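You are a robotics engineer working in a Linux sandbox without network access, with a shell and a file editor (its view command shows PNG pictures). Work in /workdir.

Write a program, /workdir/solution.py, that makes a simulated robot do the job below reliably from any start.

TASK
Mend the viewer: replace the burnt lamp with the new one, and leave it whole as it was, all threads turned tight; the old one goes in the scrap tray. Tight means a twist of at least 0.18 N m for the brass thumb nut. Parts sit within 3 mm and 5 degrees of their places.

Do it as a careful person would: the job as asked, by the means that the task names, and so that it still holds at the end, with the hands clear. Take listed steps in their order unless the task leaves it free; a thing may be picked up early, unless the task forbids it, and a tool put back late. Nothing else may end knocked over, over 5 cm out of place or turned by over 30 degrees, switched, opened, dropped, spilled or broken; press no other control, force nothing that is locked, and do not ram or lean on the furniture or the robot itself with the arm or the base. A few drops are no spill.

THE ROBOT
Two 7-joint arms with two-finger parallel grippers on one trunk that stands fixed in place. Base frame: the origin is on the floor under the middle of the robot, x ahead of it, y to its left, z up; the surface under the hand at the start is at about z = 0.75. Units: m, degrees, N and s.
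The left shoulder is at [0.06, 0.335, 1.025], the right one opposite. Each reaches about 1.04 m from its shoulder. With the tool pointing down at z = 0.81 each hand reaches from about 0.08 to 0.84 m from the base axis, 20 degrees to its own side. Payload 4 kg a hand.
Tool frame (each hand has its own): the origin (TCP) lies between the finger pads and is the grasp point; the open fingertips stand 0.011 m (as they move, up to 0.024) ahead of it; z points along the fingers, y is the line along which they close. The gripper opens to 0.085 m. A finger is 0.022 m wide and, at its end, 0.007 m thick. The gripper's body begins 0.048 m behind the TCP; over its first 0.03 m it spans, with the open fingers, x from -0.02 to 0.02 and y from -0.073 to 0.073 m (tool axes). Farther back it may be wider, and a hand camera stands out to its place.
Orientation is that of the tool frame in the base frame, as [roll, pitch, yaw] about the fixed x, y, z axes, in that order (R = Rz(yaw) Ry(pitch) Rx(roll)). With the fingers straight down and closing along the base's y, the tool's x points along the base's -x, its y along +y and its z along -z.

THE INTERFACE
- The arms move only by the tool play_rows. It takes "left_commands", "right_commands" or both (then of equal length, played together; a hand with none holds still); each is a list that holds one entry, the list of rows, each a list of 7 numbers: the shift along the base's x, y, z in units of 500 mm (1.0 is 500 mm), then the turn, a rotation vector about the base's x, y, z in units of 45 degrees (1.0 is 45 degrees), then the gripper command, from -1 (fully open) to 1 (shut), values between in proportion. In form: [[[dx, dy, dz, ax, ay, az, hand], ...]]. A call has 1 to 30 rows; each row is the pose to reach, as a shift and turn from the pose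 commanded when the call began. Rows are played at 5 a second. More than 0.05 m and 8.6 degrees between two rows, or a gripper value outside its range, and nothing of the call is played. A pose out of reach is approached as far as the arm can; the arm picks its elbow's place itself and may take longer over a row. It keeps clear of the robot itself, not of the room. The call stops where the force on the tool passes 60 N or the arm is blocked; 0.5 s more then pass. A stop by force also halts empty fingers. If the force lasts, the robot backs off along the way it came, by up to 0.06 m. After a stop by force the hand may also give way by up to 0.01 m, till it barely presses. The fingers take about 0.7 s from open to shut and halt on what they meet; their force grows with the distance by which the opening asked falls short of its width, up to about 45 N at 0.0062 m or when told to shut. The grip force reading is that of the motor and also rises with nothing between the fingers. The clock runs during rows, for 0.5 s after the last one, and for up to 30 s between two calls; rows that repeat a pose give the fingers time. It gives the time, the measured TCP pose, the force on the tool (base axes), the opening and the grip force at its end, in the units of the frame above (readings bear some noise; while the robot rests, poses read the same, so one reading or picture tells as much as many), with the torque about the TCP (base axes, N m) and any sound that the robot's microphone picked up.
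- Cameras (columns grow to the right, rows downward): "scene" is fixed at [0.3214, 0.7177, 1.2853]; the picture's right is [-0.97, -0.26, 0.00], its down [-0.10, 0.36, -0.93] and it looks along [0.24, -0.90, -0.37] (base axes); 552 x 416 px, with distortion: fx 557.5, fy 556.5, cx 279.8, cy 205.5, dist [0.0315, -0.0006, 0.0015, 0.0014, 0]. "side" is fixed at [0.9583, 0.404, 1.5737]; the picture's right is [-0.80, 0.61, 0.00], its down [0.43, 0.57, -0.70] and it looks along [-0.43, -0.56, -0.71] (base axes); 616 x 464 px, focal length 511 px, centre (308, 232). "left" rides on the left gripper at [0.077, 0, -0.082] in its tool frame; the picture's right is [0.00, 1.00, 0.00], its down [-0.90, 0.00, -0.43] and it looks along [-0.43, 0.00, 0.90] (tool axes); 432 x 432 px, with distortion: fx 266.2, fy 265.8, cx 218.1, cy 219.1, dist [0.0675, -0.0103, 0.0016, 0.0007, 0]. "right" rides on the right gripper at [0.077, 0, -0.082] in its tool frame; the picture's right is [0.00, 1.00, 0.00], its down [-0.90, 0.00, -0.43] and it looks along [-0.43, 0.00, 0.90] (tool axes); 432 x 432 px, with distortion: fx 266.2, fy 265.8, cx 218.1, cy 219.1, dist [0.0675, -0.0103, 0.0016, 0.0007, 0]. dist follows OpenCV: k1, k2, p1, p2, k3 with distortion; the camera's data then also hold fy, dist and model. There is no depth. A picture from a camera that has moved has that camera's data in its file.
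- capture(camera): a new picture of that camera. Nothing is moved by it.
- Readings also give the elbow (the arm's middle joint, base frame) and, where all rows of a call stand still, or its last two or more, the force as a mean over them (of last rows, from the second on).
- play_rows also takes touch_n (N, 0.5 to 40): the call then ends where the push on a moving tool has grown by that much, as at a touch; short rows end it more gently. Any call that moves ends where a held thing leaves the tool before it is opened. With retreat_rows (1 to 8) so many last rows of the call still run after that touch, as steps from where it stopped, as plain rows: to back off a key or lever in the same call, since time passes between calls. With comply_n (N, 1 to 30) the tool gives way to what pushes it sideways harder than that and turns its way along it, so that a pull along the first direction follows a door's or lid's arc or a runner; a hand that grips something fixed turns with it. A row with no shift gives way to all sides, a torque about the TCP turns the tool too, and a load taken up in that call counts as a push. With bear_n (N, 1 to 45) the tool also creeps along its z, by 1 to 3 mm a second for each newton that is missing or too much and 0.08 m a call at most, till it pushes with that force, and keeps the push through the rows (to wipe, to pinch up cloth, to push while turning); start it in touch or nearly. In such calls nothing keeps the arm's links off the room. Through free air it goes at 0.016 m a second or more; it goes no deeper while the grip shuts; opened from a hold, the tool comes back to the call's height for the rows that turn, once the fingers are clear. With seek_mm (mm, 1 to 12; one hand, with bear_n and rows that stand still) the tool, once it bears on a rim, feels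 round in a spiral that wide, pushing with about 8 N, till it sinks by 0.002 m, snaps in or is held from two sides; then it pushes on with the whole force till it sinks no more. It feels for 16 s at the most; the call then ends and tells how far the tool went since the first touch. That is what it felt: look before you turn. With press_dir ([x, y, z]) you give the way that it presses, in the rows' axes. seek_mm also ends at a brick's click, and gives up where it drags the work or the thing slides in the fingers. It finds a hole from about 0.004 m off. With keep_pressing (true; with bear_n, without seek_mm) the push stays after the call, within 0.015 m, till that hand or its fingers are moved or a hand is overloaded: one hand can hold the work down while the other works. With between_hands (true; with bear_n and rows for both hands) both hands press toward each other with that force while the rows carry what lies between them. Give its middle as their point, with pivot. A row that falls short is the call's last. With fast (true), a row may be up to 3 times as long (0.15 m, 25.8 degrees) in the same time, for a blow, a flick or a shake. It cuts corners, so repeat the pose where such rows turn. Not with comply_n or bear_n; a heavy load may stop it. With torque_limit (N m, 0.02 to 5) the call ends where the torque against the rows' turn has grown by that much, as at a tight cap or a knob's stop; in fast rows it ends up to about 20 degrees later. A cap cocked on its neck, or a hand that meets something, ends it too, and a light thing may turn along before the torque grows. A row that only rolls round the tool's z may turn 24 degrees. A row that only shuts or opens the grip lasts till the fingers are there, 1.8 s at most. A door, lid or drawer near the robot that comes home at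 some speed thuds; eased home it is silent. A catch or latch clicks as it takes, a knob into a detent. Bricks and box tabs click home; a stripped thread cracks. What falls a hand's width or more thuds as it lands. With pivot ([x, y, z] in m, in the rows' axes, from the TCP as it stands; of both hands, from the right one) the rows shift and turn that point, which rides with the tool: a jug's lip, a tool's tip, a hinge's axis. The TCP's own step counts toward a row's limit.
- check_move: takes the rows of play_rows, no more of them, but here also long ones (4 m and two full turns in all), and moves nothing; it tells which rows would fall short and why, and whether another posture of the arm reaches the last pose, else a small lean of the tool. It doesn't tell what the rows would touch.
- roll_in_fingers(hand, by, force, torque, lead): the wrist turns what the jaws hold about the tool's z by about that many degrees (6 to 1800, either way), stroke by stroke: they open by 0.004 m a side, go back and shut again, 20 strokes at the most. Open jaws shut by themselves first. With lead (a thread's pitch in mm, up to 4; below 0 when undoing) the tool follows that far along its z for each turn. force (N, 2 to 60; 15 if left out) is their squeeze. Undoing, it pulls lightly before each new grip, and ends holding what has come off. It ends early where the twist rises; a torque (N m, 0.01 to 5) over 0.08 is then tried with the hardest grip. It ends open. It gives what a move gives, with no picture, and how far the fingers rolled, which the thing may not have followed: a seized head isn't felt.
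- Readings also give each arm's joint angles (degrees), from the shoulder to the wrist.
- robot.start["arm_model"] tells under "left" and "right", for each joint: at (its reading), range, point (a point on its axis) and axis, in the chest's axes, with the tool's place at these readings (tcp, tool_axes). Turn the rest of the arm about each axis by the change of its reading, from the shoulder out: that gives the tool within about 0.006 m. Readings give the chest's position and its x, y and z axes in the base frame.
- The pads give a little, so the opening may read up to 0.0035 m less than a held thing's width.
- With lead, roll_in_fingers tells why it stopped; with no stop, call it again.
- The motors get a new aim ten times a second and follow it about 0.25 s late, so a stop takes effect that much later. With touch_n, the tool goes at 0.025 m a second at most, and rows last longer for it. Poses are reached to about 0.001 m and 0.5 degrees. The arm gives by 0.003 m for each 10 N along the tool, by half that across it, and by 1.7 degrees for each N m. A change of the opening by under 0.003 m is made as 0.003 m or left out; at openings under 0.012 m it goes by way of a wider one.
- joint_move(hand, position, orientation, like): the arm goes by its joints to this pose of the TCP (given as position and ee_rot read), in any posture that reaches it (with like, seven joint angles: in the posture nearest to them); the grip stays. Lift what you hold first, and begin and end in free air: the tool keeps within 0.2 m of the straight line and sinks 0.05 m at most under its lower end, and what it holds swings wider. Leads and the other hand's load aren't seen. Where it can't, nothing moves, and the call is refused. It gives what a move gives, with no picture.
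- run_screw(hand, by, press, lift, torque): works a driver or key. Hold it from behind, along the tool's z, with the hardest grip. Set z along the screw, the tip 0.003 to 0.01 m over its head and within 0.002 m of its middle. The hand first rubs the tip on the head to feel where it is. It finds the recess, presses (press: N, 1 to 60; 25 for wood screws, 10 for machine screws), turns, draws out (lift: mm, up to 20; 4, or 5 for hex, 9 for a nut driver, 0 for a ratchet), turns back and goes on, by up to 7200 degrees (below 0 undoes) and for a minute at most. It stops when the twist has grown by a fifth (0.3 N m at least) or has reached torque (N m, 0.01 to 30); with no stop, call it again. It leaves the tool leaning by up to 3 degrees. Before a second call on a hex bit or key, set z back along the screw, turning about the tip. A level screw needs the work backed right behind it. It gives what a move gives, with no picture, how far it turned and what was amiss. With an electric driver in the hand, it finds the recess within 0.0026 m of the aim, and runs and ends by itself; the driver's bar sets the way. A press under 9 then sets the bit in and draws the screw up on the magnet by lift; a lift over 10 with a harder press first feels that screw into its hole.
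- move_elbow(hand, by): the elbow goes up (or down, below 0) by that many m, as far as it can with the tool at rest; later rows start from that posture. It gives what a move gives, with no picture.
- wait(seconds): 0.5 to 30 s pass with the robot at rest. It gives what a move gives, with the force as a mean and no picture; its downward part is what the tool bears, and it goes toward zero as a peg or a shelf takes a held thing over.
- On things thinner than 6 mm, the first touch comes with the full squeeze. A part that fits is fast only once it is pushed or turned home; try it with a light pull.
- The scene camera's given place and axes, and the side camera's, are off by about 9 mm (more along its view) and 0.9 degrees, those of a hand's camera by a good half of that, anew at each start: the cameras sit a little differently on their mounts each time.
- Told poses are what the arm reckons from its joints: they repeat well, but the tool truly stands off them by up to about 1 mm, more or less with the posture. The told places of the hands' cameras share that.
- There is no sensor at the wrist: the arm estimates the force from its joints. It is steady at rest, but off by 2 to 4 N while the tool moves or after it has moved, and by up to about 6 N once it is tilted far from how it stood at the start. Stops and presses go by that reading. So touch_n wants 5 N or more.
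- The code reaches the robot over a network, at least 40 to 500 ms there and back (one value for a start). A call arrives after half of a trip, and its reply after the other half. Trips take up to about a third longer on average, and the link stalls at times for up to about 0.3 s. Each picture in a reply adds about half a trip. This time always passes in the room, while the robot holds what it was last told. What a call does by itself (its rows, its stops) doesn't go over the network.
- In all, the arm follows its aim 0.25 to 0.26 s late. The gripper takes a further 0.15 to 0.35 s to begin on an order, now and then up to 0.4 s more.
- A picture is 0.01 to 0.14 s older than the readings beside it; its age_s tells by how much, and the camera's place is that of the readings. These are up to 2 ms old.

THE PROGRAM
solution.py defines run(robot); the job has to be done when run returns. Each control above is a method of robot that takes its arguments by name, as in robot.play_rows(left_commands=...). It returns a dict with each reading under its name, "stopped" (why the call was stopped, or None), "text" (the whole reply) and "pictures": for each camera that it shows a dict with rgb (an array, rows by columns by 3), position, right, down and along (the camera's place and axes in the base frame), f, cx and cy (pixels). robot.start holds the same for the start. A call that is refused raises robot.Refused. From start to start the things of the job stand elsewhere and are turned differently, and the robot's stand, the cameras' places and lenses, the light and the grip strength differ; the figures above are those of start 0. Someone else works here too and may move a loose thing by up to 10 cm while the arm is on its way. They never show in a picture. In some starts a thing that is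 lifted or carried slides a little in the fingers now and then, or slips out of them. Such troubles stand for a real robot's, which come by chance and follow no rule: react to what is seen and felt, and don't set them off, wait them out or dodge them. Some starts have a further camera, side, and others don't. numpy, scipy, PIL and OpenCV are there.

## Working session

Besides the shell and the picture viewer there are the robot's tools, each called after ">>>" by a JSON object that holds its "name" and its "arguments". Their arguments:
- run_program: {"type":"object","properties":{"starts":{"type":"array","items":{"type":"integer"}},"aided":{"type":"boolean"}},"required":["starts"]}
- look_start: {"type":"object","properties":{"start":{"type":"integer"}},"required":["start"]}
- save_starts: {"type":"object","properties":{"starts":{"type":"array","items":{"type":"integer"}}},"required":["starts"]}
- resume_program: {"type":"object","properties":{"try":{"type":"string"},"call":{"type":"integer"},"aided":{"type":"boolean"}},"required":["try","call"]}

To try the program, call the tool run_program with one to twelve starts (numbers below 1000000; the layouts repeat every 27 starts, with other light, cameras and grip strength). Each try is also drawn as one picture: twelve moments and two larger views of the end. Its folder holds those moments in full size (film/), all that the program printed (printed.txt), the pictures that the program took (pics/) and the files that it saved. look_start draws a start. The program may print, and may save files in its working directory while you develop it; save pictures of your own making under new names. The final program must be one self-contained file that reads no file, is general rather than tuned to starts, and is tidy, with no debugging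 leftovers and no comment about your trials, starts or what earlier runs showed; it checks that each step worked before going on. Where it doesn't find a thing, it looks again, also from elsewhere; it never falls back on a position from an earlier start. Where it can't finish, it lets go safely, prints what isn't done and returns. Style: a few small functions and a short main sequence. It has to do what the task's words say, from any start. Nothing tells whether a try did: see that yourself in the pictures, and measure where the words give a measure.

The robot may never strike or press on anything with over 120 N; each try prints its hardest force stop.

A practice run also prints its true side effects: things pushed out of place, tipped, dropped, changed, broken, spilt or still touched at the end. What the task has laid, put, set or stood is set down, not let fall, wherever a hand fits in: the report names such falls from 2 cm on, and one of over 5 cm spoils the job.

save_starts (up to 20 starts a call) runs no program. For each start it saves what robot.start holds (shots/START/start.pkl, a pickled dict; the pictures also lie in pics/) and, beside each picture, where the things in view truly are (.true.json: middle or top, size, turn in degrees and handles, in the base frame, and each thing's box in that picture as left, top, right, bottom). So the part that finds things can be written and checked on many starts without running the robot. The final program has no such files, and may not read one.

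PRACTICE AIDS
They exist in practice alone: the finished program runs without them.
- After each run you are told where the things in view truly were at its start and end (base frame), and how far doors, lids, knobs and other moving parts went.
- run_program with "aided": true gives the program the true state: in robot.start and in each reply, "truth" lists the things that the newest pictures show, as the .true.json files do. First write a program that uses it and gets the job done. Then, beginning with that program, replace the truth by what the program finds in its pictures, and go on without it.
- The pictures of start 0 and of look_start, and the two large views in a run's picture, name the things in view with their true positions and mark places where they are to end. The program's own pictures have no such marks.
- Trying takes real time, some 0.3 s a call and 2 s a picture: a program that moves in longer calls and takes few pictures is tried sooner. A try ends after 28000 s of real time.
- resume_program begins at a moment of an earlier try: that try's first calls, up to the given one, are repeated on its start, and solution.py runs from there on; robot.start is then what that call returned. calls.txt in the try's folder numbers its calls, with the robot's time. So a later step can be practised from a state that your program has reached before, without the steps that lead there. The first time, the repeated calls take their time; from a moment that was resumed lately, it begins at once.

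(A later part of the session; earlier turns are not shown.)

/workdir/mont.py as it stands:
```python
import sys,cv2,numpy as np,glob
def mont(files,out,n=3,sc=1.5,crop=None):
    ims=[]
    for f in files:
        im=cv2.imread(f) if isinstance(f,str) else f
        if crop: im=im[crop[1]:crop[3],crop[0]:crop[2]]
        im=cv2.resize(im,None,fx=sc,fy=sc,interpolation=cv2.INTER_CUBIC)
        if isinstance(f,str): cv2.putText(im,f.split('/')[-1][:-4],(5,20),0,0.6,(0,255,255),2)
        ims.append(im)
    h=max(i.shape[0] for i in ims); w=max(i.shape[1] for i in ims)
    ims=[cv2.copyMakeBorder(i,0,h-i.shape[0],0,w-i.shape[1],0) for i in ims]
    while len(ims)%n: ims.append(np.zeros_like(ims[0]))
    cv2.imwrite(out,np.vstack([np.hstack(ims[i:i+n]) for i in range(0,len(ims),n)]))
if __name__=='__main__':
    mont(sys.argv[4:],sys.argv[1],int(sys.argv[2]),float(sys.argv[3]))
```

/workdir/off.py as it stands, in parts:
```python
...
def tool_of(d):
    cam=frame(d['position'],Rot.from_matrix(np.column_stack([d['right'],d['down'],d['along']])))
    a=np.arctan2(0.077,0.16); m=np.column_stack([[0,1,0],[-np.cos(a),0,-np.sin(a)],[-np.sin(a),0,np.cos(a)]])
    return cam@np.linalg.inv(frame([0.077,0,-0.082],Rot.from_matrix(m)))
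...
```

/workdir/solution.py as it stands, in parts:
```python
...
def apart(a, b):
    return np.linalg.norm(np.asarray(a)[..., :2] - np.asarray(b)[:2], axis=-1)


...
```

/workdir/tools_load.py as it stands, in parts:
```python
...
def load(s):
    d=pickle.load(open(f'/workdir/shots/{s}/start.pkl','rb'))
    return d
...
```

View /workdir/v/a.png

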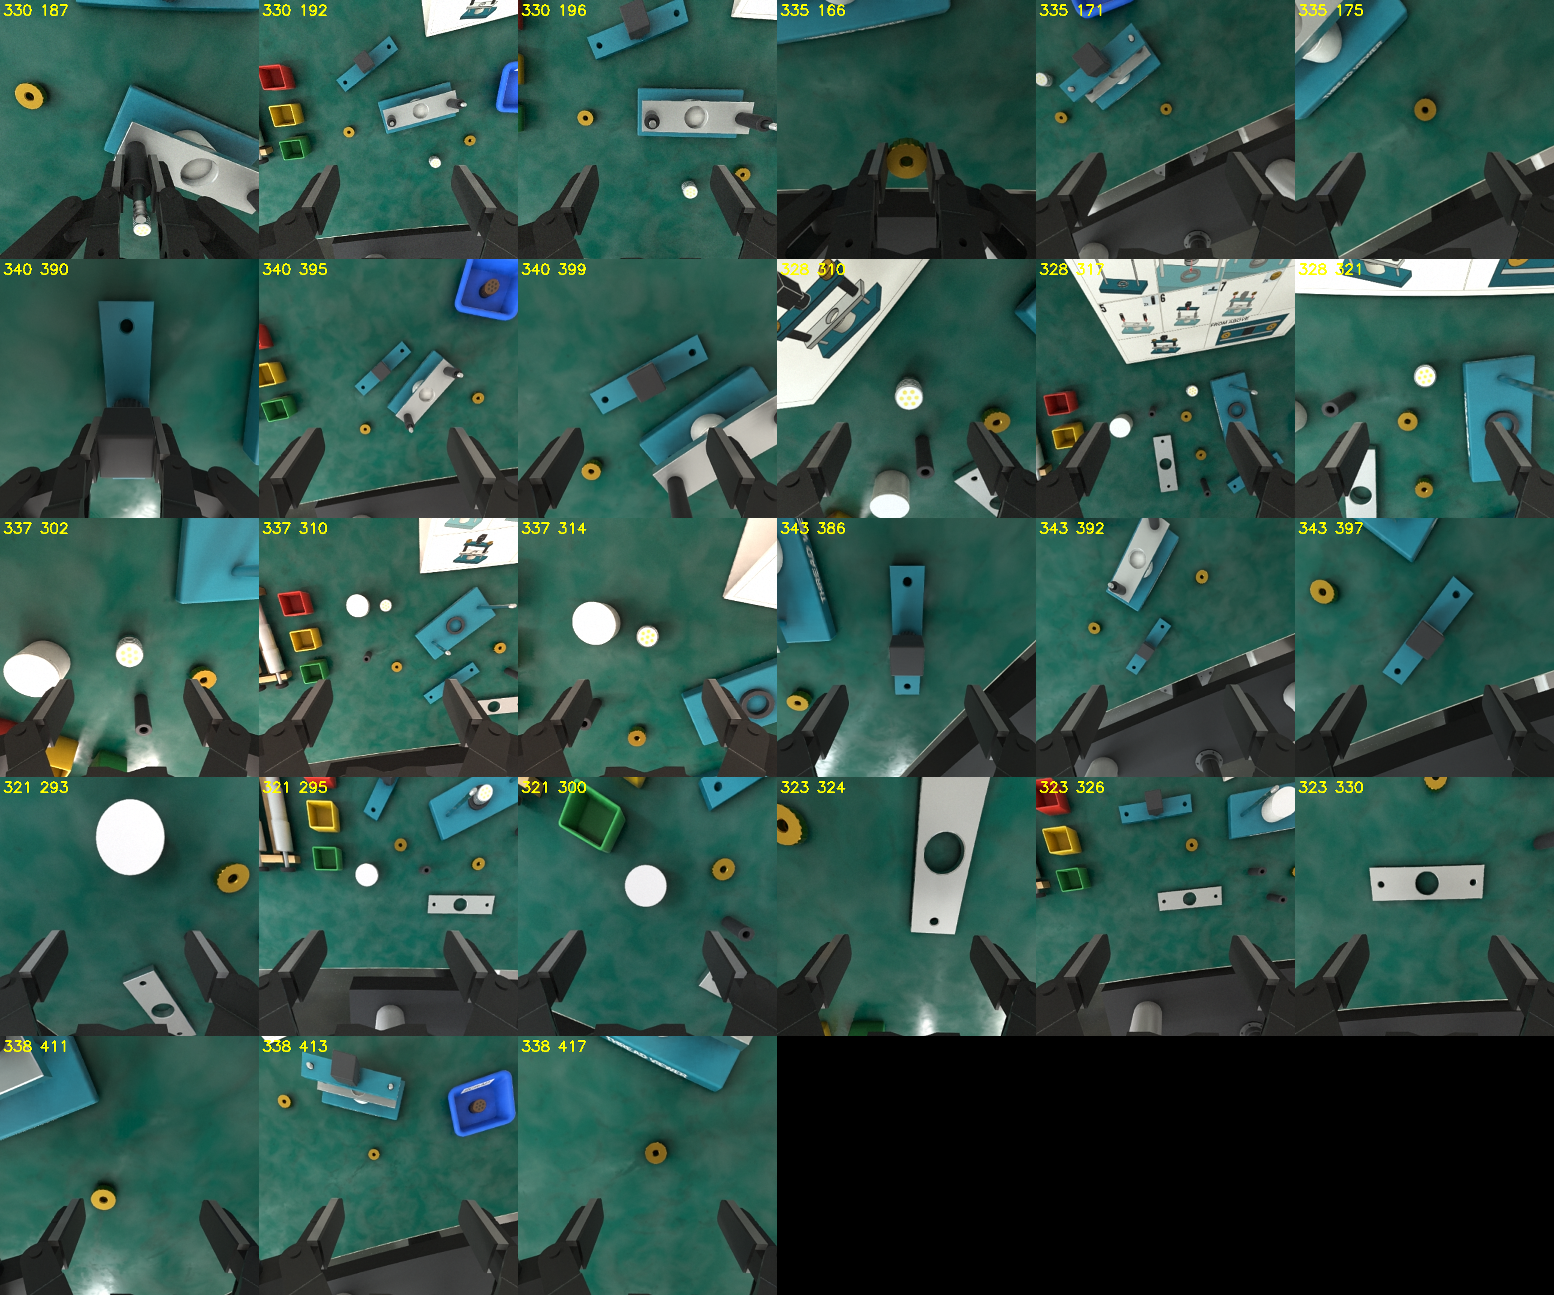

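View /workdir/v/b.png

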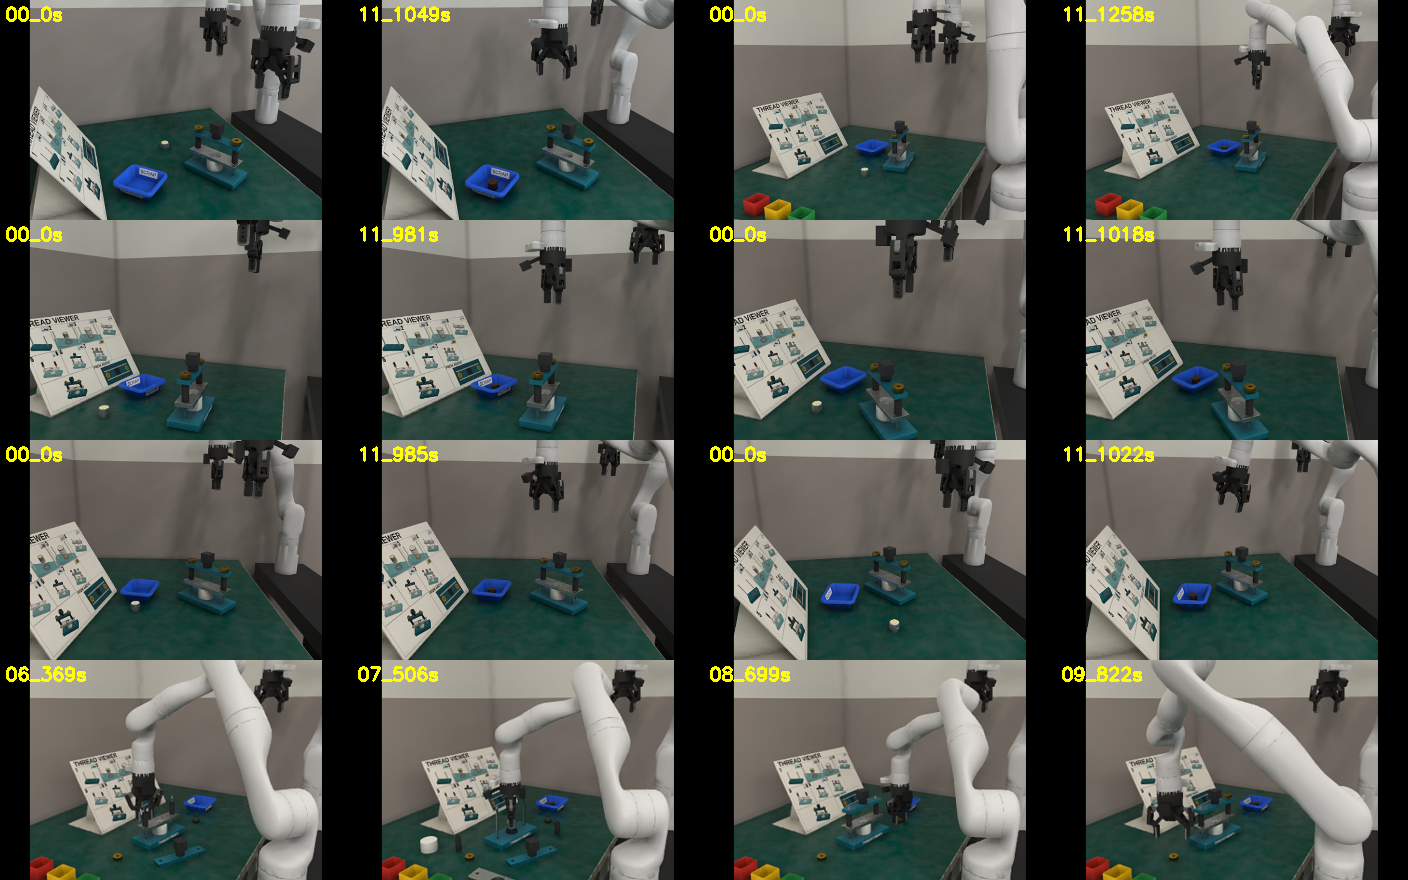

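```bash
cd /workdir && python3 - <<'E'
from off import *
fs=sorted(glob.glob('runs/030_start334/pics/*_left.png'),key=lambda f:int(os.path.basename(f).split('_')[0]))
T=[tool_of(json.load(open(f[:-4]+'.json')))[:3,3] for f in fs]
low=[i for i in range(len(fs)) if apart(T[i],(0.525,0.071))<0.01 and T[i][2]<0.815]
print([(os.path.basename(fs[i])[:3],T[i][2].round(3)) for i in low])
mont([fs[i] for i in range(low[-4],low[-1]+2)][-12:],'v/a.png',6,0.6)
E
cmp solution.py v/final_029.py && echo same; grep -nE "open\(|imwrite|pickle|truth|import " solution.py; grep -nE "#" solution.py | grep -v "# ---" | cut -c1-150; cat runs/029_*/printed.txt runs/030_*/printed.txt | sort | uniq -c
```

```text
[('236', np.float64(0.802)), ('252', np.float64(0.805)), ('282', np.float64(0.804)), ('284', np.float64(0.803)), ('306', np.float64(0.803)), ('308', np.float64(0.802))]
same
6:from collections import Counter, namedtuple
7:from contextlib import suppress
8:from functools import cache, cached_property
9:from itertools import product
11:import cv2
12:import numpy as np
13:from scipy import ndimage
14:from scipy.optimize import least_squares
15:from scipy.spatial.transform import Rotation as Rot
20:WRIST = np.array([0.0, 0.0, -0.3095])      # in the tool frame
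21:PAD = np.array([0.0, 0.0, 0.012])          # where the pads bear, in the tool frame
22:RIGHT_HAND = np.array([0.24, -0.3, 1.2])   # where the other hand waits
23:RIGHT_EDGE = -0.41                         # the left hand stays this side of the wall
27:FOLDED, REACH = 0.265, 0.724               # the least and the most from the shoulder to the wrist
28:BEND = 107                                 # how far the wrist bends
30:POST_X, POST_TOP, RING_TOP = 0.07, 0.141, 0.028    # in the viewer's frame
31:NUT_DOWN, NUT_UP, PITCH = 0.132, 0.139, 0.00125    # a nut's height when tight and at the thread's end
154:# colour and size: the patch that a thing makes in a picture. tips: how far over it may lie.
155:# waist, width and room: where a part is gripped, how wide it is there, and how far under that the fingers may go.
158:PATTERNED_END = {'new lamp': 1, 'diffuser': -1}    # the diodes are on top, the opening is underneath
656:SURE, GOOD = 0.3, 0.48    # how well a thing must fit where it is expected, and where it is sought
657:STAND, SLOPE = (0.42, 0.193, 0.265), 1.7    # the leaflet's stand: its width, depth and height, and its board's rise
876:SLACK = 0.014    # how much wider than a part the fingers open
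1093:TWIST = 0.24      # N m; a nut that resists this is tight
1094:STILL = 0.0025    # one picture can't tell a smaller shift of the viewer from none
1221:        bench.tray.lost |= thing.tumbled    # what falls may knock it
1380:        if part is self.bench.plate and lay_loose:    # the fingers can't feel if it was moved lengthwise
1425:        self.descend(point, within=0.012 if len(arm.snags) < 3 else 0.04)    # it may have swung round in the fingers
      1 Starting over: the diffuser is not where it should be.
      1 Starting over: the fingers missed the bridge.
      2 Starting over: the fingers missed the new lamp.
      1 Starting over: the nut is not where it should be.
      3 Starting over: the part slipped out of the fingers.
      1 Starting over: the plate is not where it should be.
```

View /workdir/v/a.png

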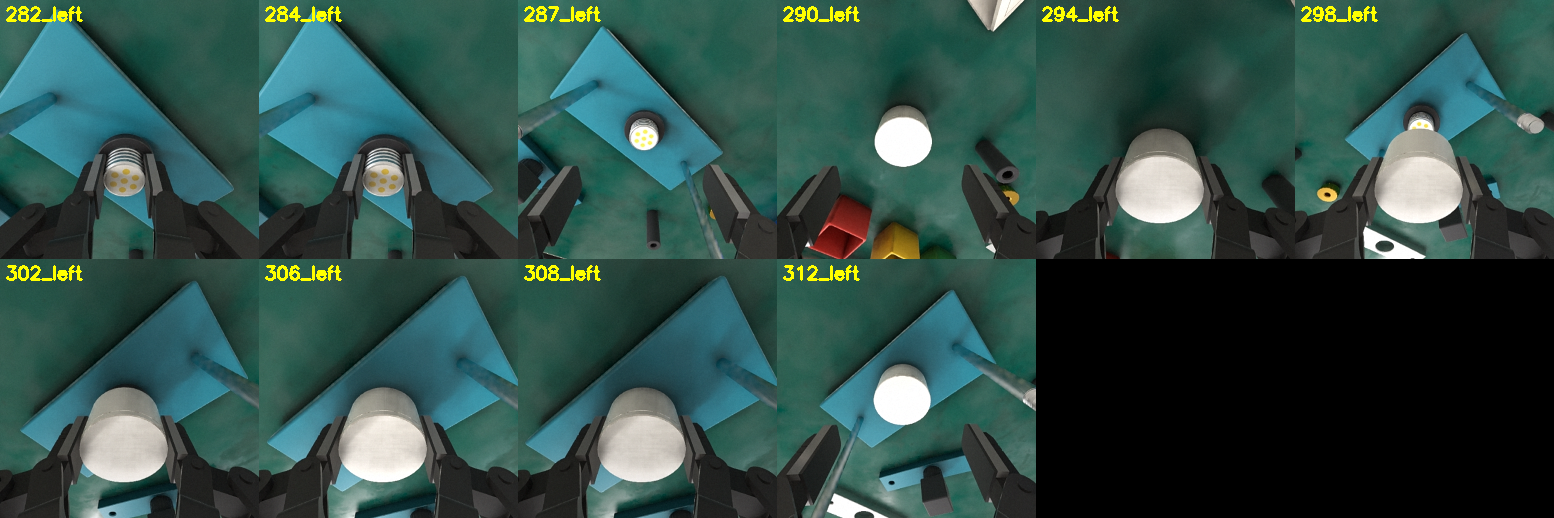

